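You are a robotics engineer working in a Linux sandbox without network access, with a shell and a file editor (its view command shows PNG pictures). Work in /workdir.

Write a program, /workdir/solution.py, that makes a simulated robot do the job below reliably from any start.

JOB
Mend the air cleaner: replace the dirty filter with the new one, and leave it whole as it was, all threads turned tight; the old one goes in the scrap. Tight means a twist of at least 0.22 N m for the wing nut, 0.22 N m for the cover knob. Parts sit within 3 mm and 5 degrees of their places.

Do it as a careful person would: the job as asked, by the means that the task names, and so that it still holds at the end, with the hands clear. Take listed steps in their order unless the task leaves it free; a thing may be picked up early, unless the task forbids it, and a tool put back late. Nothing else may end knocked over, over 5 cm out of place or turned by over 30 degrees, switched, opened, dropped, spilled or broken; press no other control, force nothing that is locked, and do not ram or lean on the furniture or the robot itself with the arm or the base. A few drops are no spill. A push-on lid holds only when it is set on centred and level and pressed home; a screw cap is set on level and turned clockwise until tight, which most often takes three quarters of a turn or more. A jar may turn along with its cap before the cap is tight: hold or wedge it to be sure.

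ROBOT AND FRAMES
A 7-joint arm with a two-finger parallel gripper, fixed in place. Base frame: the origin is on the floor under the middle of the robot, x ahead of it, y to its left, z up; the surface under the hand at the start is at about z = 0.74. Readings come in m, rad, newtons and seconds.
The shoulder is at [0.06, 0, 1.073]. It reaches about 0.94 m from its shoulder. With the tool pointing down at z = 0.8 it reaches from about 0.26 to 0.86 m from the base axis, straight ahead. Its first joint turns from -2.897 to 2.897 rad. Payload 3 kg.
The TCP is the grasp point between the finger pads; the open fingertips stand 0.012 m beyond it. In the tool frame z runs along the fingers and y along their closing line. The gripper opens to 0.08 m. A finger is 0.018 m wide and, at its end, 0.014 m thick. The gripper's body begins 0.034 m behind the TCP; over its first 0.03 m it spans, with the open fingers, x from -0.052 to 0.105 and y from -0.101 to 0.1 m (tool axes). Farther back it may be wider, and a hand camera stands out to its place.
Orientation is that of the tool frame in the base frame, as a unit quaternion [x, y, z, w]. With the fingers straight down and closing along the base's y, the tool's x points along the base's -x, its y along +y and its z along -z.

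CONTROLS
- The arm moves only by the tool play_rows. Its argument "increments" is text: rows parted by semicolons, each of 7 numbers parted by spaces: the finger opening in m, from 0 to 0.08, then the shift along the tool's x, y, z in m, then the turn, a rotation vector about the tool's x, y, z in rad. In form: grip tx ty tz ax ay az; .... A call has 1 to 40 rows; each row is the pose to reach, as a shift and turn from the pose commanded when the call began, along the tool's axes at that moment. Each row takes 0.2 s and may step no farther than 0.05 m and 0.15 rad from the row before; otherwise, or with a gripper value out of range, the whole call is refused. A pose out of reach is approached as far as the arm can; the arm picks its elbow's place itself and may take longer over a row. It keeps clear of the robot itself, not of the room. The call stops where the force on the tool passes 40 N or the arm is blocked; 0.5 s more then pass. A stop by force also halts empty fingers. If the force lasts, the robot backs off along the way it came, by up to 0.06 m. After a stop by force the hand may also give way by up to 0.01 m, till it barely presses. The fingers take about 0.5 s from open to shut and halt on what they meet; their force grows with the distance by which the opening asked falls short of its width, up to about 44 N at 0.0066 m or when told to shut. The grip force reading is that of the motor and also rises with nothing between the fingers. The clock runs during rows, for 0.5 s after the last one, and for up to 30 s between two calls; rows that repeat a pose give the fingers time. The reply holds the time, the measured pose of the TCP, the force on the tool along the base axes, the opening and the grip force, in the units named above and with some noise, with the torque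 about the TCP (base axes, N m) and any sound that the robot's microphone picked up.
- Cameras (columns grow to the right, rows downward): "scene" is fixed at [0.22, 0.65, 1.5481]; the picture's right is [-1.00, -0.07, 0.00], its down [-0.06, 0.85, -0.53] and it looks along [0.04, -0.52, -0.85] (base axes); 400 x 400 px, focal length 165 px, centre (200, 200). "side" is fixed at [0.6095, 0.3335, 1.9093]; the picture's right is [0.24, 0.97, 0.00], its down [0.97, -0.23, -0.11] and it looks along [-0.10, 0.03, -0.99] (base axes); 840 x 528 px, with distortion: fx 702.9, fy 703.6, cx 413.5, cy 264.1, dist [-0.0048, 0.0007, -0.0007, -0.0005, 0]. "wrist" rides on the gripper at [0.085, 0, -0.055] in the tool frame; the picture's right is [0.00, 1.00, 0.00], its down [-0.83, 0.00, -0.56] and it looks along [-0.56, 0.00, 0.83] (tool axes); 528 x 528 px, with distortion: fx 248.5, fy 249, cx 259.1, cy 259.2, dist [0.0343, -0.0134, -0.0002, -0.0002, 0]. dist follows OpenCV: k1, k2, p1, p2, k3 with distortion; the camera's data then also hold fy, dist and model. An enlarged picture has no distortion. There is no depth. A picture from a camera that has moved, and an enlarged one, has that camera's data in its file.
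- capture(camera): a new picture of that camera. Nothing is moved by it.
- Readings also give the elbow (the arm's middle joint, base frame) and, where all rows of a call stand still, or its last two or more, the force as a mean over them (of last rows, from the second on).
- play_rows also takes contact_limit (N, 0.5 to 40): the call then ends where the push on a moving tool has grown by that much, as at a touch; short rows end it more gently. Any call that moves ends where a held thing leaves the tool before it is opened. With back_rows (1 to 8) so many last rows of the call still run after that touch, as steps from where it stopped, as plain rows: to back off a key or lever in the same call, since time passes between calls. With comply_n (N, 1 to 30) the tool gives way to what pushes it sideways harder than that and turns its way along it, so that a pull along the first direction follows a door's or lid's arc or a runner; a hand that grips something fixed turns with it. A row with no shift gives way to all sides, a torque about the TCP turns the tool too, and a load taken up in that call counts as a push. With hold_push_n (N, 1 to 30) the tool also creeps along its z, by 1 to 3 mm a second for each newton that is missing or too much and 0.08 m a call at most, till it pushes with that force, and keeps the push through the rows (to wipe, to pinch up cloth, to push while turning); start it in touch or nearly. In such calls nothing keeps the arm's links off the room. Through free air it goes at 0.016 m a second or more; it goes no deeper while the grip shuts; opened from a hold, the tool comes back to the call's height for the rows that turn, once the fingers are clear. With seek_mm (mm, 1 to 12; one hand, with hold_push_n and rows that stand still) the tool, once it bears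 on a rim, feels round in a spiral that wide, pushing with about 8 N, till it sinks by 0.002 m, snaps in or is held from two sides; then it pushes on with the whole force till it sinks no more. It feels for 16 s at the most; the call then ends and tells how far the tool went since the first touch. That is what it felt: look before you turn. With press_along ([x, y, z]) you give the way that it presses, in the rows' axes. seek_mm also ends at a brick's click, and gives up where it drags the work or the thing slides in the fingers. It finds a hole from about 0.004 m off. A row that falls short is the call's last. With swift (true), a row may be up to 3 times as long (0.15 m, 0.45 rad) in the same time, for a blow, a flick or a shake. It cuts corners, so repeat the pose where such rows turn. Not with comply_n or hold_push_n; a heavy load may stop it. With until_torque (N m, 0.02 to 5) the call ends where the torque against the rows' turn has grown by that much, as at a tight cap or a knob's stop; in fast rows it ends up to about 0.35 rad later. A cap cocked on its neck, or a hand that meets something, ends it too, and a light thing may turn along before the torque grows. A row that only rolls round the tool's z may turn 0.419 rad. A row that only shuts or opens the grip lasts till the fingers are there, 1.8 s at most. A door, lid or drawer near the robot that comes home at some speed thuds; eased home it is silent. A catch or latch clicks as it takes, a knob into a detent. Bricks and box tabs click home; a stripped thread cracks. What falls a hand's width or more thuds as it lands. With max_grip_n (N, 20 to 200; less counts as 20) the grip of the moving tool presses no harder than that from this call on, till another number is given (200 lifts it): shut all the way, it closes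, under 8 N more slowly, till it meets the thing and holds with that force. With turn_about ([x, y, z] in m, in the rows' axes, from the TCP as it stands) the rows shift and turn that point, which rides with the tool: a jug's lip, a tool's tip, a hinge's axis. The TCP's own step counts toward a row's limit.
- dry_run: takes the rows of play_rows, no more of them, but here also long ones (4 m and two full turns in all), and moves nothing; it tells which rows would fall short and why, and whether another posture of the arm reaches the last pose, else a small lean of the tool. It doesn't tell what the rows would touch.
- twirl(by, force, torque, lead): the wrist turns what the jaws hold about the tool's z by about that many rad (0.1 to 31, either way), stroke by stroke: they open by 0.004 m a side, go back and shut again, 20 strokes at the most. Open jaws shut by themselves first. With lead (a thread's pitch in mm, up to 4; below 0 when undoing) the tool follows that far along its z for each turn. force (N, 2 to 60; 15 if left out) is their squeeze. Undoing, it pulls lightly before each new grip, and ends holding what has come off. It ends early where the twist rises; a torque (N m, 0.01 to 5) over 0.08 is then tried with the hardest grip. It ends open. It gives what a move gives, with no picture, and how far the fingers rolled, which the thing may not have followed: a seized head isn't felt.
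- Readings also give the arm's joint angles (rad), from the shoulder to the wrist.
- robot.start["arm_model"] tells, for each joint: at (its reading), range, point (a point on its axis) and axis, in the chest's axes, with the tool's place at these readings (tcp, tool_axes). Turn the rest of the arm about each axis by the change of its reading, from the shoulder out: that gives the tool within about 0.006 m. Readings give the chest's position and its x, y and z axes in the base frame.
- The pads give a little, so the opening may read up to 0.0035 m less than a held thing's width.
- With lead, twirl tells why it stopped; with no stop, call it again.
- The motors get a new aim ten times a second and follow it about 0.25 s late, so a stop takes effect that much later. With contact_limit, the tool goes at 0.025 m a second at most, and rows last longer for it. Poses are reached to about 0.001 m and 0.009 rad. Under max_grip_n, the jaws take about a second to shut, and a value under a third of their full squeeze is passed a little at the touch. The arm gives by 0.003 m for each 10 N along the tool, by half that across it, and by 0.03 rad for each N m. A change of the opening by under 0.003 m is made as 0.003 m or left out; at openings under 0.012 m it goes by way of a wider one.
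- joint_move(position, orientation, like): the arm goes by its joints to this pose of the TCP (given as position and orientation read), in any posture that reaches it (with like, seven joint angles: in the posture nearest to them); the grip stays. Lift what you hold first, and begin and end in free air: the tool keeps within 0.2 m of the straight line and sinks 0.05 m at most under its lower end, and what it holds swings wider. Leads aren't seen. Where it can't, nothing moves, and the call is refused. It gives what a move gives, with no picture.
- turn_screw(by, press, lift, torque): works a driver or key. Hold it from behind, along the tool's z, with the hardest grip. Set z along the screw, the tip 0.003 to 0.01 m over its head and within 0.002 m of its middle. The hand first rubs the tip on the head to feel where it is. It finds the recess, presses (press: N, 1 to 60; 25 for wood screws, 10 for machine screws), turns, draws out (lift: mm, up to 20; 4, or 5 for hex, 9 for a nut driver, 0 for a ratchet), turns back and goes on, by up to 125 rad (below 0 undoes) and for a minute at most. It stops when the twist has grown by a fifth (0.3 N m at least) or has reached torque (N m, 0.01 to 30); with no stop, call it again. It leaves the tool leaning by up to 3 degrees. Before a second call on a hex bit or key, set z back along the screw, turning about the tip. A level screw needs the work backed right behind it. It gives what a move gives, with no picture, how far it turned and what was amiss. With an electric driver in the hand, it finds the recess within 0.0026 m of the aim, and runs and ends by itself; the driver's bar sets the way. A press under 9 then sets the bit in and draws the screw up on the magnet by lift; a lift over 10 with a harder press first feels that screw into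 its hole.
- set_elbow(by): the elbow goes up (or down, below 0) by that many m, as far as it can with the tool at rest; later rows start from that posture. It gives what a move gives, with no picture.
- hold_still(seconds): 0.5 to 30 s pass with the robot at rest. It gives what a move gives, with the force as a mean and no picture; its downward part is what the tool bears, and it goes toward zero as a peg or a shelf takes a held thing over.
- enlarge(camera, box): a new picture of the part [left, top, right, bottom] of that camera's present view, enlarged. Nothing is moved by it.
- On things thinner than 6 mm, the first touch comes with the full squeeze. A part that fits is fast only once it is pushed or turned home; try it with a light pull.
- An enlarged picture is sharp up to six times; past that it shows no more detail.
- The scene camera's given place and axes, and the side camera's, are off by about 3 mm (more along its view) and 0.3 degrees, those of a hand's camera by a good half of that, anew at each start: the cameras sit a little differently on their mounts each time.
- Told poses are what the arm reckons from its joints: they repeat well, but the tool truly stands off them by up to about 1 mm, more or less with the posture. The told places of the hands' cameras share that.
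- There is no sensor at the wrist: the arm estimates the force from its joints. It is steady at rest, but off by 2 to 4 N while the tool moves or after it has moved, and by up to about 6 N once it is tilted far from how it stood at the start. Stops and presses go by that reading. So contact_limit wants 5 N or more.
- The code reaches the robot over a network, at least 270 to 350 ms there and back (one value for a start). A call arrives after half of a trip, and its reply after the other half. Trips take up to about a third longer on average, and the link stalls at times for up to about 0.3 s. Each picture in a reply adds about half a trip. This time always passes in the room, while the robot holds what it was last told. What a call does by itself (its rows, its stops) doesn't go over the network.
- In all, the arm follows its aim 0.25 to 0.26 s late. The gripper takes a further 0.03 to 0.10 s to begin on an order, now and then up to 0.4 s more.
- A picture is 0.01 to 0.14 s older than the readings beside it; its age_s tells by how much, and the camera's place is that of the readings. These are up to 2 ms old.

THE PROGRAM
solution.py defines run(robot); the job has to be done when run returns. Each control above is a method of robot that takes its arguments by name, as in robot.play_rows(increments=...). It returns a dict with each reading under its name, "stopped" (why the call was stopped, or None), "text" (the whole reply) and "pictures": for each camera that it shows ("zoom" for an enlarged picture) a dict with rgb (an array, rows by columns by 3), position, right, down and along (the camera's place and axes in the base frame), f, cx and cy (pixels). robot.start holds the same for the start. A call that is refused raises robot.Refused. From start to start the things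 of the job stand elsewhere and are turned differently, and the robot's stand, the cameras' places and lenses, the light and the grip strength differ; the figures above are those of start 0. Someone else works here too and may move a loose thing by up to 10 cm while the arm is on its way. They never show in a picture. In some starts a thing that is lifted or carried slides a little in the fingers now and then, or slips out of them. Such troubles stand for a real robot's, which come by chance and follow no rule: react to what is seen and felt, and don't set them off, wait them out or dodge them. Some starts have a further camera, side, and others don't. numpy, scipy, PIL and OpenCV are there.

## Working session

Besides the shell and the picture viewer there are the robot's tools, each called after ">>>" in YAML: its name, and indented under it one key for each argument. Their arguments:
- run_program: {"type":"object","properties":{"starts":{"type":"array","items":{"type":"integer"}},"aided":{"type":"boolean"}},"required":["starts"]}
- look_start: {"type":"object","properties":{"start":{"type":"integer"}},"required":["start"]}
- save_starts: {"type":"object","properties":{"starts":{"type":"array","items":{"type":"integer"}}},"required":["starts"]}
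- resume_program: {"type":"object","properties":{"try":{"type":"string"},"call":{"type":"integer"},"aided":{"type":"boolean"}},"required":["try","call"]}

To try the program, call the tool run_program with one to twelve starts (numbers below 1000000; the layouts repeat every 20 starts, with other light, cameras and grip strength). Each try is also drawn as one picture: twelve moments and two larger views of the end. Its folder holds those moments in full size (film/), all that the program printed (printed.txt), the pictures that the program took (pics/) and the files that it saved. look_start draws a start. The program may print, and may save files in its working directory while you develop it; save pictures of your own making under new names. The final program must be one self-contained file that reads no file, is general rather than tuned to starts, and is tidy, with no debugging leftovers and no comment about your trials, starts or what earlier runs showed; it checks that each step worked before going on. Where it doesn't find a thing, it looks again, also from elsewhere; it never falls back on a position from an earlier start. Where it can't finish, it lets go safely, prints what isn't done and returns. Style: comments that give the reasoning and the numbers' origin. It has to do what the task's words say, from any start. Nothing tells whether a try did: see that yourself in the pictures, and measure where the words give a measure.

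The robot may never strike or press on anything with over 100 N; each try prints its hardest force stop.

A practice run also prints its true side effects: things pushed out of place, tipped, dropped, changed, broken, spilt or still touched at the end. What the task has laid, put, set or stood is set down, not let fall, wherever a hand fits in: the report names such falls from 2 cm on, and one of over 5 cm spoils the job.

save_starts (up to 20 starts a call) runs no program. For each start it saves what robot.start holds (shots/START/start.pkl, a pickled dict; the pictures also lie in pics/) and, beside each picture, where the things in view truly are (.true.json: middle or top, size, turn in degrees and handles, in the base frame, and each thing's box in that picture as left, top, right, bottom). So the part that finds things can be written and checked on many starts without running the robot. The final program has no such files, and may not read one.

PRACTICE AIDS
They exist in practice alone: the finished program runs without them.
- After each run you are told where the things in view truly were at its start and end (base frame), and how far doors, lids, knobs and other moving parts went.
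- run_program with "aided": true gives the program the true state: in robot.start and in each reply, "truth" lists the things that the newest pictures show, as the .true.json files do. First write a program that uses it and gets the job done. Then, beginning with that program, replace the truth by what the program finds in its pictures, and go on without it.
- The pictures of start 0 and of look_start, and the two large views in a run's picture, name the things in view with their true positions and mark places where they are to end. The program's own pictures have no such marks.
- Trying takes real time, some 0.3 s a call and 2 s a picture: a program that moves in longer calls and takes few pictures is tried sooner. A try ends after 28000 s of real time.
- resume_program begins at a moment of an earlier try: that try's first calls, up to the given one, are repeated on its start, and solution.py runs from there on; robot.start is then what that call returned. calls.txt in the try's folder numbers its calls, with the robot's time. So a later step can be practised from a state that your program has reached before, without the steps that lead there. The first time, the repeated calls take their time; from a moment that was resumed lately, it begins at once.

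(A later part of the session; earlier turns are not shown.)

```bash
cd /workdir && ls runs | tail -5; ls runs/029* | head -30; cat sm.py; cat ed.py; cat dv.py | head -40
```

```text
029_start16
029_start2
029_start5
029_start8
030_start6
runs/029_start0:
calls.txt
d001_cover-knob.pkl
d002_wide.pkl
d003_cover-knob.pkl
d004_wide.pkl
d005_wide.pkl
d006_new-filter.pkl
d007_cover-knob.pkl
d008_cover-knob.pkl
d009_cover-knob.pkl
d010_cover-knob.pkl
d011_cover-knob.pkl
d012_cover-knob.pkl
d013_wide.pkl
d014_new-filter.pkl
d015_new-filter.pkl
d016_new-filter.pkl
d017_new-filter.pkl
d018_new-filter.pkl
d019_new-filter.pkl
d020_new-filter.pkl
d021_wide.pkl
d022_new-filter.pkl
d023_new-filter.pkl
d024_new-filter.pkl
d025_new-filter.pkl
d026_new-filter.pkl
d027_new-filter.pkl
d028_new-filter.pkl
import sys,re
# summary of a log: python3 sm.py file from to
L=[l.rstrip() for l in open(sys.argv[1]) if l.strip()]
a,b=(float(x) for x in sys.argv[2:4]); full=len(sys.argv)>4; t=0; last=None; out=[]
for l in L:
    m=re.match(r'\s+(\d+\.\d) \[',l)
    if m: t=float(m[1])
    if not a<=t<=b: continue
    l=l.replace('the force on the tool changed by as much as was asked; the commanded pose now lies on the r','CONTACT').replace('stopped in ','').replace("'",'').replace('contact_limit','cl').replace('max_grip_n','mg')
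    l=re.sub(r' +',' ',l)
    if m and not full and not re.search(r'row \d|mg|cl:',l): continue
    if m: l=re.sub(r' F \[.*?\] Tz \S+','',l)
    if l.startswith('FIT') and not full:
        if float(re.search(r'score (\S+)',l)[1])<.5: continue
    if l.startswith(('NOREACH','STEP find')) : continue
    if l.startswith('DRY'):
        l='DRY '+l[l.find('('):][:80]
        if last=='DRY' and not full: continue
    last=l[:3]; print(l[:170])
def sub(f, pairs):
    s=open(f).read()
    for a,b in pairs:
        assert s.count(a)==1,(f,a,s.count(a))
        s=s.replace(a,b)
    open(f,'w').write(s)
from vt import *
ncol,size=int(sys.argv[1]),int(sys.argv[2]); ims=[]
for f in sys.argv[3:]:
    d=pickle.load(open(f,'rb')); v=view(d); name=f.split('_start')[1][:-4][:16]
    if 'foot' in d: ims.append(draw(v,PARTS[d['part']],Place(d['foot'],Rot.from_quat(d['quat'])),'%s %.2f'%(name,d['score'])))
    else: im=v.rgb[:,:,::-1].copy(); cv2.putText(im,name,(3,20),0,.7,(255,255,255),2); ims.append(im)
sheet(ims,ncol,size)
```

```bash
cd /workdir && for d in runs/029_*; do echo == $d; grep -E "DROPPED|^(cover knob|filter cover|wing nut|new filter|dirty filter):|EXC" $d/printed.txt | cut -c1-150 | uniq -c | head -40; done
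```

```text
== runs/029_start0
      1 DROPPED new filter tilt 180 [0.411 0.12  0.753]
      1 DROPPED new filter tilt 2 [0.398 0.184 0.755]
      1 DROPPED cover knob tilt 178 [0.415 0.268 0.75 ]
      5 cover knob: the fingers did not get it
      1 DROPPED cover knob tilt 178 [0.505 0.299 0.751]
     12 cover knob: the fingers did not get it
      1 EXC k (most recent call last):
      1 DROPPED filter cover tilt 0 [0.425 0.103 0.77 ]
      1 DROPPED filter cover tilt 118 [0.417 0.265 0.776]
      1 filter cover: a move was refused (row 11 steps farther than a row can; nothing moved)
      1 filter cover: something is in the way of the fingers
      1 DROPPED filter cover tilt 0 [0.4   0.168 0.771]
      1 DROPPED wing nut tilt 89 [0.446 0.226 0.748]
     12 wing nut: no pose of the hand reaches it
      1 EXC ack (most recent call last):
      1 new filter 180 ok 80s; new filter 2 ok 25s; cover knob 178 ok 188s; cover knob 178 FAIL; cover knob EXC the cover knob gave trouble again and again; f
== runs/029_start13
      1 DROPPED new filter tilt 1 [0.275 0.539 0.754]
      1 DROPPED new filter tilt 1 [0.303 0.587 0.754]
      1 DROPPED cover knob tilt 56 [0.33  0.655 0.753]
      1 DROPPED cover knob tilt 57 [0.333 0.511 0.753]
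      1 DROPPED cover knob tilt 56 [0.297 0.573 0.756]
      1 cover knob: it is not where it was
      1 DROPPED filter cover tilt 117 [0.232 0.505 0.776]
      2 filter cover: something is in the way of the fingers
      3 filter cover: a move was refused (row 9 steps farther than a row can; nothing moved)
      3 filter cover: a move was refused (row 8 steps farther than a row can; nothing moved)
      3 filter cover: a move was refused (row 9 steps farther than a row can; nothing moved)
      1 filter cover: a move was refused (row 8 steps farther than a row can; nothing moved)
      1 EXC (most recent call last):
      1 DROPPED wing nut tilt 120 [0.338 0.459 0.746]
     12 wing nut: no pose of the hand reaches it
      1 EXC ack (most recent call last):
      1 new filter 1 ok 24s; new filter 1 ok 23s; cover knob 56 ok 49s; cover knob 57 ok 72s; cover knob 56 ok 64s; filter cover 117 FAIL; filter cover EXC th
== runs/029_start16
      1 EXC .text(chunk), chunk[-1], **options)
      2 cover knob: the hand did not arrive (out of reach)
      1 DROPPED cover knob tilt 178 [0.359 0.667 0.751]
      1 cover knob: the hand did not arrive (out of reach)
      1 cover knob: something is in the way of setting it down
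      1 cover knob: it slipped in the fingers
      1 cover knob: it is not where it was
      1 cover knob: the fingers did not get it
      1 DROPPED cover knob tilt 54 [0.385 0.513 0.752]
      1 DROPPED cover knob tilt 55 [0.4   0.412 0.751]
      1 cover knob: something is in the way of the fingers
      1 DROPPED filter cover tilt 177 [0.368 0.568 0.771]
      1 DROPPED filter cover tilt 177 [0.356 0.586 0.771]
     10 filter cover: something is in the way of the fingers
      1 DROPPED filter cover tilt 0 [0.381 0.496 0.771]
      1 DROPPED wing nut tilt 1 [0.316 0.551 0.749]
      1 DROPPED wing nut tilt 90 [0.441 0.614 0.748]
      2 wing nut: no pose of the hand reaches it
      1 wing nut: the hand did not arrive (stopped in row 24: the force on the tool passed its limit at 40 N (the readings are from after the stop); the comma
      2 wing nut: no pose of the hand reaches it
      1 wing nut: the hand did not arrive (stopped in row 14: the force on the tool passed its limit at 40 N (the readings are from after the stop); the comma
      6 wing nut: no pose of the hand reaches it
      1 EXC ack (most recent call last):
      1 new filter EXC it slipped in the fingers; cover knob 178 ok 178s; cover knob 54 ok 50s; cover knob 55 ok 71s; filter cover 177 ok 87s; filter cover 17
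== runs/029_start2
      1 DROPPED new filter tilt 1 [0.442 0.156 0.753]
      1 DROPPED new filter tilt 2 [0.432 0.064 0.755]
      1 DROPPED cover knob tilt 178 [0.435 0.159 0.751]
      1 DROPPED cover knob tilt 2 [0.447 0.13  0.737]
      1 DROPPED cover knob tilt 3 [0.395 0.009 0.738]
      1 DROPPED filter cover tilt 119 [0.444 0.15  0.776]
      1 filter cover: something is in the way of the fingers
      1 DROPPED filter cover tilt 1 [0.464 0.024 0.771]
      1 filter cover: it is not where it was
      1 DROPPED filter cover tilt 177 [0.489 0.144 0.77 ]
      1 EXC "solution.py", line 1037, in let_go
      1 wing nut: it is out of reach
      1 EXC le "solution.py", line 1379, in persist
      1 new filter 1 ok 25s; new filter 2 ok 27s; cover knob 178 ok 84s; cover knob 2 ok 28s; cover knob 3 ok 27s; filter cover 119 ok 83s; filter cover 1 ok 
== runs/029_start5
      1 DROPPED new filter tilt 2 [0.327 0.391 0.756]
      1 DROPPED new filter tilt 3 [0.299 0.52  0.755]
      1 DROPPED cover knob tilt 57 [0.263 0.507 0.755]
      1 DROPPED cover knob tilt 55 [0.191 0.469 0.751]
      1 DROPPED cover knob tilt 178 [0.229 0.491 0.752]
      1 cover knob: no pose of the hand reaches it
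      1 EXC  "solution.py", line 1379, in persist
      1 filter cover: no pose of the hand reaches it
      1 EXC solution.py", line 1379, in persist
      1 wing nut: it is out of reach
      1 EXC le "solution.py", line 1379, in persist
      1 new filter 2 ok 24s; new filter 3 ok 24s; cover knob 57 ok 47s; cover knob 55 ok 50s; cover knob 178 FAIL; cover knob EXC the cover knob is nowhere to
== runs/029_start8
      1 DROPPED new filter tilt 1 [0.225 0.548 0.754]
      1 new filter: it is not where it was
      1 DROPPED new filter tilt 1 [0.253 0.582 0.754]
      1 DROPPED cover knob tilt 55 [0.325 0.566 0.755]
      4 cover knob: the hand did not arrive (out of reach)
      8 cover knob: something is in the way of the fingers
      1 EXC k (most recent call last):
      1 filter cover: it is not where it was
      1 DROPPED filter cover tilt 177 [0.228 0.546 0.771]
      1 EXC "solution.py", line 1037, in let_go
      1 wing nut: it is out of reach
      1 EXC le "solution.py", line 1379, in persist
      1 new filter 1 ok 43s; new filter 1 ok 25s; cover knob 55 FAIL; cover knob EXC the cover knob gave trouble again and again; filter cover 177 FAIL; filte
```

```bash
cd /workdir && grep -n -i "refus" runs/029_start13/calls.txt | head -3 | cut -c1-1500; grep -n -B4 "was refused" runs/029_start13/printed.txt | cut -c1-260 | head -30; head -5 runs/029_start13/calls.txt | cut -c1-300
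```

```text
364-FIT 95 filter cover 2 score 0.26 [0.1823 0.5728 0.7398] tilt 3.9 ERR [-14.6  15.5  -5.3] truetilt 120 yaw 0
365-FIT 95 filter cover 48 score 0.69 [0.1676 0.5516 0.7928] tilt 118.8 ERR [-0.9  1.  -1.1] truetilt 120 yaw 0
366-CHOSE [0.219 0.559 0.774] [-31.  45. -15.] room -0.010
367-    597.4 [0.2513 0.5552 0.8046] [ 13.7  45.  -15.3]  -> [0.27797718 0.42028907 1.01978882] F [0.7, -0.4, -0.9] Tz -0.01 g 0.08 0.1  
368:filter cover: a move was refused (row 9 steps farther than a row can; nothing moved)
--
374-FIT 99 filter cover 2 score 0.24 [0.1828 0.5716 0.74  ] tilt 2.0 ERR [-14.4  15.4  -5. ] truetilt 120 yaw 0
375-FIT 99 filter cover 48 score 0.69 [0.1678 0.5518 0.7927] tilt 118.9 ERR [-0.6  1.1 -1.3] truetilt 120 yaw 0
376-CHOSE [0.219 0.56  0.774] [-31.  45. -15.] room -0.010
377-    604.9 [0.2515 0.5552 0.8046] [ 13.6  45.  -15.3]  -> [0.27736955 0.42072063 1.01961494] F [1.0, -1.1, -1.4] Tz 0.03 g 0.08 0.1  
378:filter cover: a move was refused (row 9 steps farther than a row can; nothing moved)
--
384-FIT 103 filter cover 2 score 0.26 [0.1831 0.572  0.7393] tilt 1.8 ERR [-14.5  16.1  -5.7] truetilt 120 yaw 0
385-FIT 103 filter cover 48 score 0.68 [0.1677 0.5518 0.7926] tilt 118.9 ERR [-0.7  1.1 -1.3] truetilt 120 yaw 0
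386-CHOSE [0.219 0.56  0.774] [-31.  45. -15.] room -0.010
387-    612.0 [0.2514 0.5553 0.8045] [ 13.6  45.  -15.2]  -> [0.2774695  0.42122068 1.01971494] F [0.7, -0.9, -1.4] Tz 0.09 g 0.08 0.0  
388:filter cover: a move was refused (row 9 steps farther than a row can; nothing moved)
--
394-FIT 107 filter cover 2 score 0.25 [0.1829 0.5717 0.74  ] tilt 2.4 ERR [-13.8  15.3  -5. ] truetilt 120 yaw 0
395-FIT 107 filter cover 48 score 0.68 [0.168  0.5518 0.7927] tilt 118.9 ERR [-0.4  1.2 -1.2] truetilt 120 yaw 0
396-CHOSE [0.219 0.56  0.774] [-31.  45. -15.] room -0.010
397-    619.4 [0.2517 0.5553 0.8046] [ 13.6  45.  -15.3]  -> [0.2772813  0.42158687 1.0198637 ] F [0.3, -0.8, -0.8] Tz 0.01 g 0.08 0.0  
398:filter cover: a move was refused (row 8 steps farther than a row can; nothing moved)
--
404-FIT 111 filter cover 2 score 0.24 [0.1818 0.5722 0.7404] tilt 3.4 ERR [-14.   15.6  -4.7] truetilt 120 yaw 0
405-FIT 111 filter cover 48 score 0.69 [0.168  0.552  0.7926] tilt 118.9 ERR [-0.5  1.3 -1.3] truetilt 120 yaw 0
406-CHOSE [0.219 0.56  0.774] [-31.  45. -15.] room -0.010
407-    626.9 [0.2517 0.5554 0.8045] [ 13.5  45.  -15.2]  -> [0.27727941 0.4215888  1.01986369] F [0.3, -1.0, -0.8] Tz -0.01 g 0.08 0.0  
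408:filter cover: a move was refused (row 8 steps farther than a row can; nothing moved)
--
1 0.8 s dry_run
2 1.1 s dry_run
3 4.2 s play_rows
4 4.7 s enlarge
5 5.4 s capture
```

```bash
cd /workdir && grep -n "wing nut: no pose" -B14 runs/029_start0/printed.txt | cut -c1-200 | head -40;  grep -n "wing nut: no pose" -B8 runs/029_start13/printed.txt | cut -c1-200 | head -20
```

```text
674-   1232.9 [0.5551 0.4413 0.7907] [8.3 0.  0. ]  -> [0.5538, 0.4415, 0.7911] F [2.1, -1.8, -0.6] Tz -0.29 g 0.0559 0.1  
675-   1235.7 [0.5551 0.4413 0.7557] [8.3 0.  0. ] {'contact_limit': 5} -> [0.5546, 0.4421, 0.7558] F [0.4, -0.4, -0.8] Tz -0.18 g 0.0559 0.0  
676-   1237.5 [0.5551 0.4413 0.7557] [8.3 0.  0. ] {'max_grip_n': 200} -> [0.5546, 0.4421, 0.7558] F [0.5, -0.4, -0.8] Tz -0.17 g 0.0384 44.2  
677-FIT 169 wing nut 7 score 0.82 [0.5538 0.442  0.7404] tilt 1.2 ERR [-1.1 -0.2 -0.1] truetilt 1 yaw 0
678-INHAND [ 1.   0.  15.7] [-0.9 -0.9]
679-   1244.1 [0.4501 0.2207 0.8486] [87.8 55.9  0. ]  -> [0.4509, 0.2215, 0.8484] F [0.5, -0.3, -0.8] Tz -0.17 g 0.0384 44.3  
680-   1245.6 [0.4504 0.221  0.8485] [88.  55.9 -0.2]  -> [0.4503, 0.2211, 0.8492] F [0.0, -0.5, -0.1] Tz -0.16 g 0.0798 0.0  
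681-STEP find wing nut 1245.6
682-   1255.0 [0.3443 0.2099 1.02  ] [-2.4  0.   0. ]  -> [0.3439, 0.2098, 1.0205] F [1.0, -1.1, -1.3] Tz -0.12 g 0.0798 0.1  
683-   1256.1 [0.3441 0.2099 1.0202] [-2.4 -0.  -0. ]  -> [0.3439, 0.2098, 1.0205] F [1.0, -1.1, -1.2] Tz -0.16 g 0.0798 0.1  
684-FIT 171 wing nut 30 score 0.33 [0.5879 0.2045 0.8237] tilt 1.5 ERR [140.7 -21.3  85.2] truetilt 90 yaw -6
685-FIT 172 wing nut 60 score 0.32 [0.4439 0.2254 0.74  ] tilt 2.8 ERR [-3.4 -0.3  1.5] truetilt 90 yaw 39
686-FIT 172 wing nut 144 score 0.82 [0.4438 0.2175 0.7478] tilt 89.4 ERR [-1.2  0.3  0.4] truetilt 90 yaw 1
687-DROPPED wing nut tilt 89 [0.446 0.226 0.748]
688:wing nut: no pose of the hand reaches it
689-   1260.0 [0.3441 0.2099 1.0202] [-2.4 -0.  -0. ]  -> [0.3439, 0.2098, 1.0205] F [0.9, -1.2, -1.1] Tz -0.13 g 0.0559 0.0  
690-STEP find wing nut 1260.0
691-   1263.2 [0.3443 0.2099 1.02  ] [-2.4  0.   0. ]  -> [0.3439, 0.2098, 1.0205] F [1.0, -1.2, -1.1] Tz -0.13 g 0.0798 0.1  
692-FIT 174 wing nut 30 score 0.80 [0.4434 0.2176 0.7484] tilt 89.3 ERR [-1.6  0.3  1. ] truetilt 90 yaw 1
693:wing nut: no pose of the hand reaches it
694-   1266.0 [0.3441 0.2099 1.0202] [-2.4 -0.  -0. ]  -> [0.344, 0.2098, 1.02] F [0.3, -1.2, -0.7] Tz -0.15 g 0.0559 0.0  
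695-STEP find wing nut 1266.0
696-   1269.0 [0.3443 0.2099 1.02  ] [-2.4  0.   0. ]  -> [0.3439, 0.2098, 1.02] F [0.2, -1.2, -0.7] Tz -0.15 g 0.0798 0.0  
697-FIT 176 wing nut 30 score 0.80 [0.4432 0.2177 0.7487] tilt 89.1 ERR [-1.8  0.4  1.3] truetilt 90 yaw 0
698:wing nut: no pose of the hand reaches it
699-   1271.9 [0.3441 0.2099 1.02  ] [-2.4 -0.  -0. ]  -> [0.3439, 0.2098, 1.02] F [0.3, -1.2, -0.8] Tz -0.15 g 0.0559 0.1  
700-STEP find wing nut 1271.9
701-   1275.0 [0.3443 0.2099 1.02  ] [-2.4  0.   0. ]  -> [0.3439, 0.2098, 1.02] F [0.3, -1.2, -0.7] Tz -0.15 g 0.0798 0.0  
702-FIT 178 wing nut 30 score 0.80 [0.443  0.2176 0.749 ] tilt 89.2 ERR [-2.   0.4  1.7] truetilt 90 yaw 1
703:wing nut: no pose of the hand reaches it
704-   1277.8 [0.3441 0.2099 1.02  ] [-2.4 -0.  -0. ]  -> [0.3439, 0.2098, 1.02] F [0.3, -1.3, -0.8] Tz -0.16 g 0.0559 0.0  
705-STEP find wing nut 1277.8
706-   1281.0 [0.3443 0.2099 1.02  ] [-2.4  0.   0. ]  -> [0.344, 0.2098, 1.02] F [0.4, -1.2, -0.8] Tz -0.17 g 0.0798 0.0  
707-FIT 180 wing nut 30 score 0.79 [0.4428 0.2176 0.7492] tilt 89.0 ERR [-2.1  0.4  1.9] truetilt 90 yaw 0
708:wing nut: no pose of the hand reaches it
709-   1284.2 [0.3442 0.2099 1.02  ] [-2.4 -0.  -0. ]  -> [0.3439, 0.2098, 1.02] F [0.4, -1.3, -0.8] Tz -0.17 g 0.0559 0.0  
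710-STEP find wing nut 1284.2
711-   1287.3 [0.3443 0.2099 1.02  ] [-2.4  0.   0. ]  -> [0.344, 0.2098, 1.02] F [0.5, -1.4, -0.8] Tz -0.15 g 0.0798 0.0  
712-FIT 182 wing nut 30 score 0.79 [0.4428 0.2176 0.7493] tilt 89.0 ERR [-2.1  0.4  1.9] truetilt 90 yaw 0
713:wing nut: no pose of the hand reaches it
528-    856.5 [0.3153 0.4878 0.8305] [135.7  46.5  -0.1]  -> [0.3152, 0.4878, 0.8311] F [-1.4, 1.1, 0.8] Tz 0.1 g 0.08 0.1  
529-STEP find wing nut 856.5
530-    865.5 [0.2774 0.4216 1.02  ] [44.4  0.   0. ]  -> [0.2776, 0.4208, 1.0204] F [-1.2, 1.1, -1.1] Tz -0.2 g 0.08 0.1  
531-    866.5 [0.2775 0.4213 1.0202] [44.4 -0.1 -0.1]  -> [0.2775, 0.4209, 1.0204] F [-1.3, 1.0, -1.2] Tz -0.23 g 0.08 0.0  
532-FIT 141 wing nut 30 score 0.32 [0.4497 0.6023 0.823 ] tilt 1.1 ERR [111.9 143.4  85.5] truetilt 122 yaw -11
533-FIT 142 wing nut 60 score 0.44 [0.3343 0.4608 0.7576] tilt 166.7 ERR [-2.7  3.6  2.4] truetilt 122 yaw 15
534-FIT 142 wing nut 144 score 0.78 [0.3351 0.466  0.7506] tilt 119.7 ERR [ 0.3 -0.1 -0.4] truetilt 122 yaw -0
535-DROPPED wing nut tilt 120 [0.338 0.459 0.746]
536:wing nut: no pose of the hand reaches it
537-    870.1 [0.2775 0.4213 1.0202] [44.4 -0.1 -0.1]  -> [0.2775, 0.4209, 1.0204] F [-1.3, 1.1, -1.3] Tz -0.21 g 0.056 0.0  
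538-STEP find wing nut 870.1
539-    873.0 [0.2774 0.4216 1.02  ] [44.4  0.   0. ]  -> [0.2777, 0.4213, 1.0204] F [-1.4, 0.5, -1.1] Tz -0.22 g 0.08 0.2  
540-FIT 144 wing nut 30 score 0.80 [0.3357 0.4666 0.7485] tilt 119.3 ERR [ 1.   0.5 -2.4] truetilt 122 yaw -1
541:wing nut: no pose of the hand reaches it
542-    875.5 [0.2775 0.4215 1.0202] [44.4 -0.1 -0.1]  -> [0.2775, 0.4214, 1.0205] F [-2.0, 0.4, -1.1] Tz -0.12 g 0.056 0.0  
543-STEP find wing nut 875.5
544-    878.3 [0.2774 0.4216 1.02  ] [44.4  0.   0. ]  -> [0.2775, 0.4216, 1.0195] F [-2.0, 0.5, -1.3] Tz -0.09 g 0.08 0.2  
545-FIT 146 wing nut 30 score 0.80 [0.3355 0.4667 0.7481] tilt 119.4 ERR [ 0.8  0.6 -2.8] truetilt 122 yaw -1
546:wing nut: no pose of the hand reaches it
547-    880.9 [0.2774 0.4216 1.0198] [44.4 -0.1  0.1]  -> [0.2775, 0.4216, 1.0195] F [-2.1, 0.4, -1.2] Tz -0.1 g 0.056 0.3  
```

```bash
cd /workdir && grep -n "DROPPED wing nut tilt 90" -A75 runs/029_start16/printed.txt | cut -c1-170 | grep -v "^[0-9]*- *[0-9.]* \[" | head -60; grep CLEANER runs/029_start16/printed.txt
```

```text
826:DROPPED wing nut tilt 90 [0.441 0.614 0.748]
827-wing nut: no pose of the hand reaches it
829-STEP find wing nut 1445.3
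831-FIT 232 wing nut 30 score 0.31 [0.4595 0.6059 0.7488] tilt 91.8 ERR [ 52.3 104.6  -0.5] truetilt 0 yaw -7
832-FIT 233 wing nut 30 score 0.28 [0.4795 0.6273 0.8237] tilt 3.5 ERR [ 74.  117.4  83.7] truetilt 0 yaw 4
833-FIT 234 wing nut 60 score 0.02 [0.7253 0.2724 0.74  ] tilt 0.4 ERR [ 320.3 -237.7    0. ] truetilt 0 yaw 23
834-FIT 234 wing nut 144 score 0.03 [0.7401 0.2798 0.7508] tilt 115.8 ERR [ 328.3 -234.6   -2.2] truetilt 0 yaw -77
835-FIT 234 wing nut 2436 score 0.03 [0.586  0.3244 0.8443] tilt 33.5 ERR [ 185.4 -187.9  102.8] truetilt 0 yaw 57
836-FIT 235 wing nut 60 score 0.04 [0.8111 0.2959 0.7579] tilt 177.2 ERR [ 406.2 -213.7   -0. ] truetilt 0 yaw -46
837-FIT 235 wing nut 144 score 0.05 [0.8023 0.3016 0.7537] tilt 114.4 ERR [ 404.4 -204.4    1. ] truetilt 0 yaw -89
838-FIT 235 wing nut 2436 score 0.05 [0.7603 0.3183 0.785 ] tilt 42.3 ERR [ 360.5 -188.4   42.6] truetilt 0 yaw -65
839-FIT 236 wing nut 60 score 0.03 [0.8004 0.2978 0.74  ] tilt 2.0 ERR [ 395.1 -212.1    0. ] truetilt 0 yaw 47
840-FIT 236 wing nut 144 score 0.05 [0.7917 0.2917 0.7475] tilt 89.5 ERR [ 393.  -211.9   -1.4] truetilt 0 yaw -64
841-FIT 236 wing nut 2436 score 0.05 [0.7587 0.2983 0.7667] tilt 87.8 ERR [ 360.1 -205.4   18. ] truetilt 0 yaw -64
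842-FIT 237 wing nut 60 score 0.03 [0.8485 0.3063 0.7399] tilt 2.2 ERR [ 443.3 -204.    -0.1] truetilt 0 yaw 22
843-FIT 237 wing nut 144 score 0.04 [0.8365 0.3049 0.7475] tilt 90.3 ERR [ 440.2 -203.1   -1.5] truetilt 0 yaw 84
844-FIT 237 wing nut 2436 score 0.05 [0.7967 0.3105 0.7644] tilt 54.9 ERR [ 397.7 -195.3   20.5] truetilt 0 yaw -75
845-FIT 238 wing nut 60 score 0.45 [0.5411 0.6835 0.7406] tilt 17.5 ERR [138.8 174.2   0.2] truetilt 0 yaw 36
846-FIT 238 wing nut 144 score 0.45 [0.5676 0.7111 0.7475] tilt 88.5 ERR [156.5 207.7  -1.2] truetilt 0 yaw 24
847-FIT 238 wing nut 2436 score 0.51 [0.5064 0.6513 0.8051] tilt 87.3 ERR [ 95.3 147.9  56.5] truetilt 0 yaw 24
849-FIT 240 wing nut 30 score 0.29 [0.45   0.608  0.7483] tilt 91.5 ERR [ 43.  106.7  -1. ] truetilt 0 yaw -8
850-FIT 241 wing nut 30 score 0.41 [0.4798 0.6124 0.8237] tilt 0.9 ERR [ 74.8 102.5  83.7] truetilt 0 yaw 42
851-FIT 242 wing nut 60 score 0.04 [0.3252 0.8924 0.7579] tilt 179.1 ERR [-79.6 382.4  -0.1] truetilt 0 yaw 82
852-FIT 242 wing nut 144 score 0.03 [0.3124 0.8562 0.7538] tilt 115.0 ERR [-92.1 338.1   1. ] truetilt 0 yaw -9
853-FIT 242 wing nut 2436 score 0.04 [0.322  0.8194 0.7636] tilt 30.2 ERR [-85.  313.4  22.3] truetilt 0 yaw 26
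854-FIT 243 wing nut 60 score 0.02 [0.8517 0.1704 0.74  ] tilt 2.6 ERR [ 446.9 -339.9   -0. ] truetilt 0 yaw 89
855-FIT 243 wing nut 144 score 0.03 [0.8448 0.1666 0.7508] tilt 116.5 ERR [ 446.8 -339.3   -2.2] truetilt 0 yaw -78
856-FIT 243 wing nut 2436 score 0.05 [0.6698 0.2271 0.8837] tilt 27.1 ERR [ 261.2 -281.   142.7] truetilt 0 yaw 24
857-FIT 244 wing nut 60 score 0.04 [0.3088 0.831  0.7399] tilt 5.7 ERR [-96.2 321.9  -0.1] truetilt 0 yaw 86
858-FIT 244 wing nut 144 score 0.04 [0.3188 0.8432 0.7539] tilt 114.5 ERR [-92.1 327.5   1.1] truetilt 0 yaw -73
859-FIT 244 wing nut 2436 score 0.04 [0.3023 0.8059 0.7675] tilt 87.3 ERR [-94.  293.4  18.9] truetilt 0 yaw 55
860-FIT 245 wing nut 60 score 0.04 [0.3003 0.7866 0.7399] tilt 1.5 ERR [-104.8  276.4   -0.1] truetilt 0 yaw 37
861-FIT 245 wing nut 144 score 0.04 [0.3069 0.786  0.7476] tilt 89.6 ERR [-106.8  273.8   -1.4] truetilt 0 yaw 85
862-FIT 245 wing nut 2436 score 0.05 [0.3076 0.7292 0.7864] tilt 59.7 ERR [-90.6 222.9  41.9] truetilt 0 yaw -89
863-FIT 246 wing nut 60 score 0.00 [0.5023 0.7395 0.74  ] tilt 0.0 ERR [ 97.3 229.5   0. ] truetilt 0 yaw 71
864-FIT 246 wing nut 144 score 0.56 [0.4851 0.7617 0.754 ] tilt 115.5 ERR [ 85.7 245.8   1.1] truetilt 0 yaw 17
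865-FIT 246 wing nut 2436 score 0.93 [0.4668 0.5787 0.8795] tilt 175.1 ERR [ 61.   68.8 121.5] truetilt 0 yaw 67
867-FIT 248 wing nut 30 score 0.30 [0.4627 0.6063 0.7471] tilt 86.1 ERR [ 55.5 105.   -1.3] truetilt 0 yaw -2
868-FIT 249 wing nut 30 score 0.50 [0.4715 0.6214 0.8241] tilt 0.4 ERR [ 66.5 111.4  84.1] truetilt 0 yaw -31
869-FIT 250 wing nut 60 score 0.27 [0.6656 0.6006 0.7581] tilt 178.5 ERR [260.5  90.4   0.1] truetilt 0 yaw -13
870-FIT 250 wing nut 144 score 0.40 [0.6514 0.5832 0.7532] tilt 109.9 ERR [244.1  81.4   1.2] truetilt 0 yaw 5
871-FIT 250 wing nut 2436 score 0.50 [0.4911 0.5755 0.8518] tilt 92.9 ERR [ 85.5  74.5 102.4] truetilt 0 yaw -14
872-FIT 251 wing nut 60 score 0.09 [0.7621 0.4818 0.7578] tilt 178.4 ERR [356.9 -28.3  -0.2] truetilt 0 yaw 46
873-FIT 251 wing nut 144 score 0.08 [0.772  0.4808 0.7478] tilt 91.9 ERR [358.  -29.5  -1.5] truetilt 0 yaw 74
874-FIT 251 wing nut 2436 score 0.25 [0.5056 0.5069 0.8814] tilt 46.1 ERR [105.5   1.2 138.6] truetilt 0 yaw -52
875-FIT 252 wing nut 60 score 0.04 [0.0197 0.9425 0.758 ] tilt 175.3 ERR [-385.8  433.    -0. ] truetilt 0 yaw -54
876-FIT 252 wing nut 144 score 0.04 [0.0154 0.93   0.7506] tilt 114.4 ERR [-387.4  427.9   -2.1] truetilt 0 yaw -35
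877-FIT 252 wing nut 2436 score 0.04 [0.0341 0.8965 0.7852] tilt 48.1 ERR [-367.8  392.5   42.2] truetilt 0 yaw -47
878-FIT 253 wing nut 60 score 0.03 [0.0087 0.9158 0.74  ] tilt 0.7 ERR [-396.4  405.9   -0. ] truetilt 0 yaw -31
879-FIT 253 wing nut 144 score 0.04 [0.0122 0.9075 0.7474] tilt 89.0 ERR [-390.   406.1   -1.5] truetilt 0 yaw -38
880-FIT 253 wing nut 2436 score 0.04 [0.0222 0.8838 0.7637] tilt 31.9 ERR [-383.4  378.5   22.3] truetilt 0 yaw -1
881-FIT 254 wing nut 60 score 0.00 [0.5986 0.6403 0.74  ] tilt 0.0 ERR [193.6 130.3   0. ] truetilt 0 yaw 71
882-FIT 254 wing nut 144 score 0.56 [0.5829 0.6419 0.7475] tilt 90.1 ERR [170.1 136.4  -1.5] truetilt 0 yaw 41
883-FIT 254 wing nut 2436 score 0.89 [0.5087 0.6271 0.8184] tilt 174.5 ERR [103.7 118.   60.4] truetilt 0 yaw -1
885-FIT 256 wing nut 30 score 0.55 [0.4394 0.6049 0.7467] tilt 89.5 ERR [ 32.2 103.7  -2.3] truetilt 0 yaw -7
886-FIT 257 wing nut 30 score 0.22 [0.4685 0.6056 0.824 ] tilt 3.2 ERR [63.3 95.2 84. ] truetilt 0 yaw -62
887-FIT 258 wing nut 60 score 0.16 [-0.0595  0.7113  0.7579] tilt 176.5 ERR [-464.8  200.9   -0.1] truetilt 0 yaw 58
888-FIT 258 wing nut 144 score 0.23 [-0.0812  0.6998  0.7565] tilt 136.7 ERR [-482.   194.4    1. ] truetilt 0 yaw -77
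889-FIT 258 wing nut 2436 score 0.42 [0.1186 0.699  0.8468] tilt 38.4 ERR [-290.4  185.1  104.9] truetilt 0 yaw -89
890-FIT 259 wing nut 60 score 0.26 [0.6456 0.532  0.7402] tilt 3.7 ERR [241.1  21.8   0.2] truetilt 0 yaw -65
CLEANER True [0.4765 0.6176 0.848 ] heading 44.1
```

```bash
cd /workdir && cat vt.py; ls runs/029_start16/*wide* | tail -22 | head -12; cat t_ident.py
```

```text
import glob,pickle,numpy as np,cv2,sys,json,time
exec(''.join(open('/workdir/src/'+f).read() for f in ('a_head.py','b_parts.py','c_arm.py','d_view.py')))
from dm import sheet
np.set_printoptions(suppress=True,linewidth=200)
PARTS={p.name:p for p in (KNOB,COVER,NUT,OLD,NEW,TRAY)}; PARTS['filter']=NEW
def item(f):
    d=pickle.load(open(f,'rb')); kind,name=d['tag'].split(' ',1); part=PARTS[name]
    t=[t for t in d['truth'] if t['name']==name]
    if not t: return None
    t=t[0]; d.update(kind=kind,part=part,t=t,file=f)
    z=np.mean(t['foot_top_z'])-part.height/2
    if kind=='bench' and part is not OLD: z=.74
    if kind=='seated': z=part.seat
    d['place']=Place(np.r_[t['centre'][:2],z],Rot.from_euler('z',deg(t['yaw']+90))); return d
def view(d):
    v=View(d['pic'])
    if 'error' in d: v.correct(d['error'])
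    for s in (-1,1): v.hide(attitude(d['hand']).apply(finger(s,d['opening']))+d['hand'][:3])
    return v
def draw(v,part,place,txt='',gain=1.2):
    im=np.clip(v.rgb[:,:,::-1]*gain,0,255).astype(np.uint8).copy()
    for u in v.outline(part,place)[1]: cv2.circle(im,(int(u[0]*16),int(u[1]*16)),14,(0,255,0),-1,cv2.LINE_AA,4)
    cv2.putText(im,txt,(3,20),0,.7,(255,255,255),2); return im
runs/029_start16/d619_wide.pkl
runs/029_start16/d627_wide.pkl
runs/029_start16/d633_wide.pkl
runs/029_start16/d639_wide.pkl
runs/029_start16/d647_wide.pkl
runs/029_start16/d655_wide.pkl
runs/029_start16/d663_wide.pkl
runs/029_start16/d670_wide.pkl
runs/029_start16/d678_wide.pkl
runs/029_start16/d685_wide.pkl
runs/029_start16/d691_wide.pkl
runs/029_start16/d699_wide.pkl
from vt import *
import os
exec(open('/workdir/src/e_eyes.py').read())
class E(Eyes):
    def __init__(s): pass
    def close_view(s,*a): return s.v
e=E(); ims=[]
_fit=Eyes.fit
for f in sys.argv[3:]:
    d=pickle.load(open(f,'rb')); v=e.v=view(d); part=PARTS[d.get('part') or d['tag'].split(' ',1)[1]]
    point=np.array(eval(os.environ["P"])) if "P" in os.environ else v.at_height(np.array(v.rgb.shape[1::-1])/2,.8); L=[]
    def fit(s,*a):
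        p=_fit(s,*a); L.append(p); return p
    Eyes.fit=fit
    t=time.time(); e.identify(part,point); p=best_of(L)
    print(f,'%.1fs'%(time.time()-t),[round(float(x.score),2) for x in L],np.round(p.middle(part),4),'tilt %.0f'%np.degrees(p.tilt),[(t['centre'],t.get('tilt')) for t in d['truth'] or [] if t['name']==part.name])
    ims.append(draw(v,part,p,'%s %.2f'%(f[-26:-14],p.score)))
sheet(ims,int(sys.argv[1]),int(sys.argv[2]))
```

```bash
cd /workdir && ls runs/029_start16/*wide* | awk -F/ '{print $3}' | tr '\n' ' ' | cut -c1-900; python3 dv.py 3 500 runs/029_start16/d22[0-9]_wide.pkl runs/029_start16/d23[0-9]_wide.pkl runs/029_start16/d24[0-9]_wide.pkl
```

```text
d002_wide.pkl d004_wide.pkl d005_wide.pkl d013_wide.pkl d023_wide.pkl d025_wide.pkl d029_wide.pkl d038_wide.pkl d042_wide.pkl d047_wide.pkl d055_wide.pkl d065_wide.pkl d074_wide.pkl d078_wide.pkl d092_wide.pkl d096_wide.pkl d103_wide.pkl d111_wide.pkl d117_wide.pkl d124_wide.pkl d129_wide.pkl d132_wide.pkl d135_wide.pkl d138_wide.pkl d141_wide.pkl d144_wide.pkl d147_wide.pkl d150_wide.pkl d153_wide.pkl d156_wide.pkl d162_wide.pkl d168_wide.pkl d179_wide.pkl d183_wide.pkl d188_wide.pkl d195_wide.pkl d202_wide.pkl d209_wide.pkl d214_wide.pkl d221_wide.pkl d226_wide.pkl d231_wide.pkl d239_wide.pkl d247_wide.pkl d255_wide.pkl d262_wide.pkl d270_wide.pkl d276_wide.pkl d282_wide.pkl d290_wide.pkl d298_wide.pkl d306_wide.pkl d313_wide.pkl d321_wide.pkl d328_wide.pkl d334_wide.pkl d342_wide.pkl d350_wide.pkl d358_wide.pkl d365_wide.pkl d373_wide.pkl d378_wide.pkl d384_wide.pkl d392_wide.pkl d400
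```

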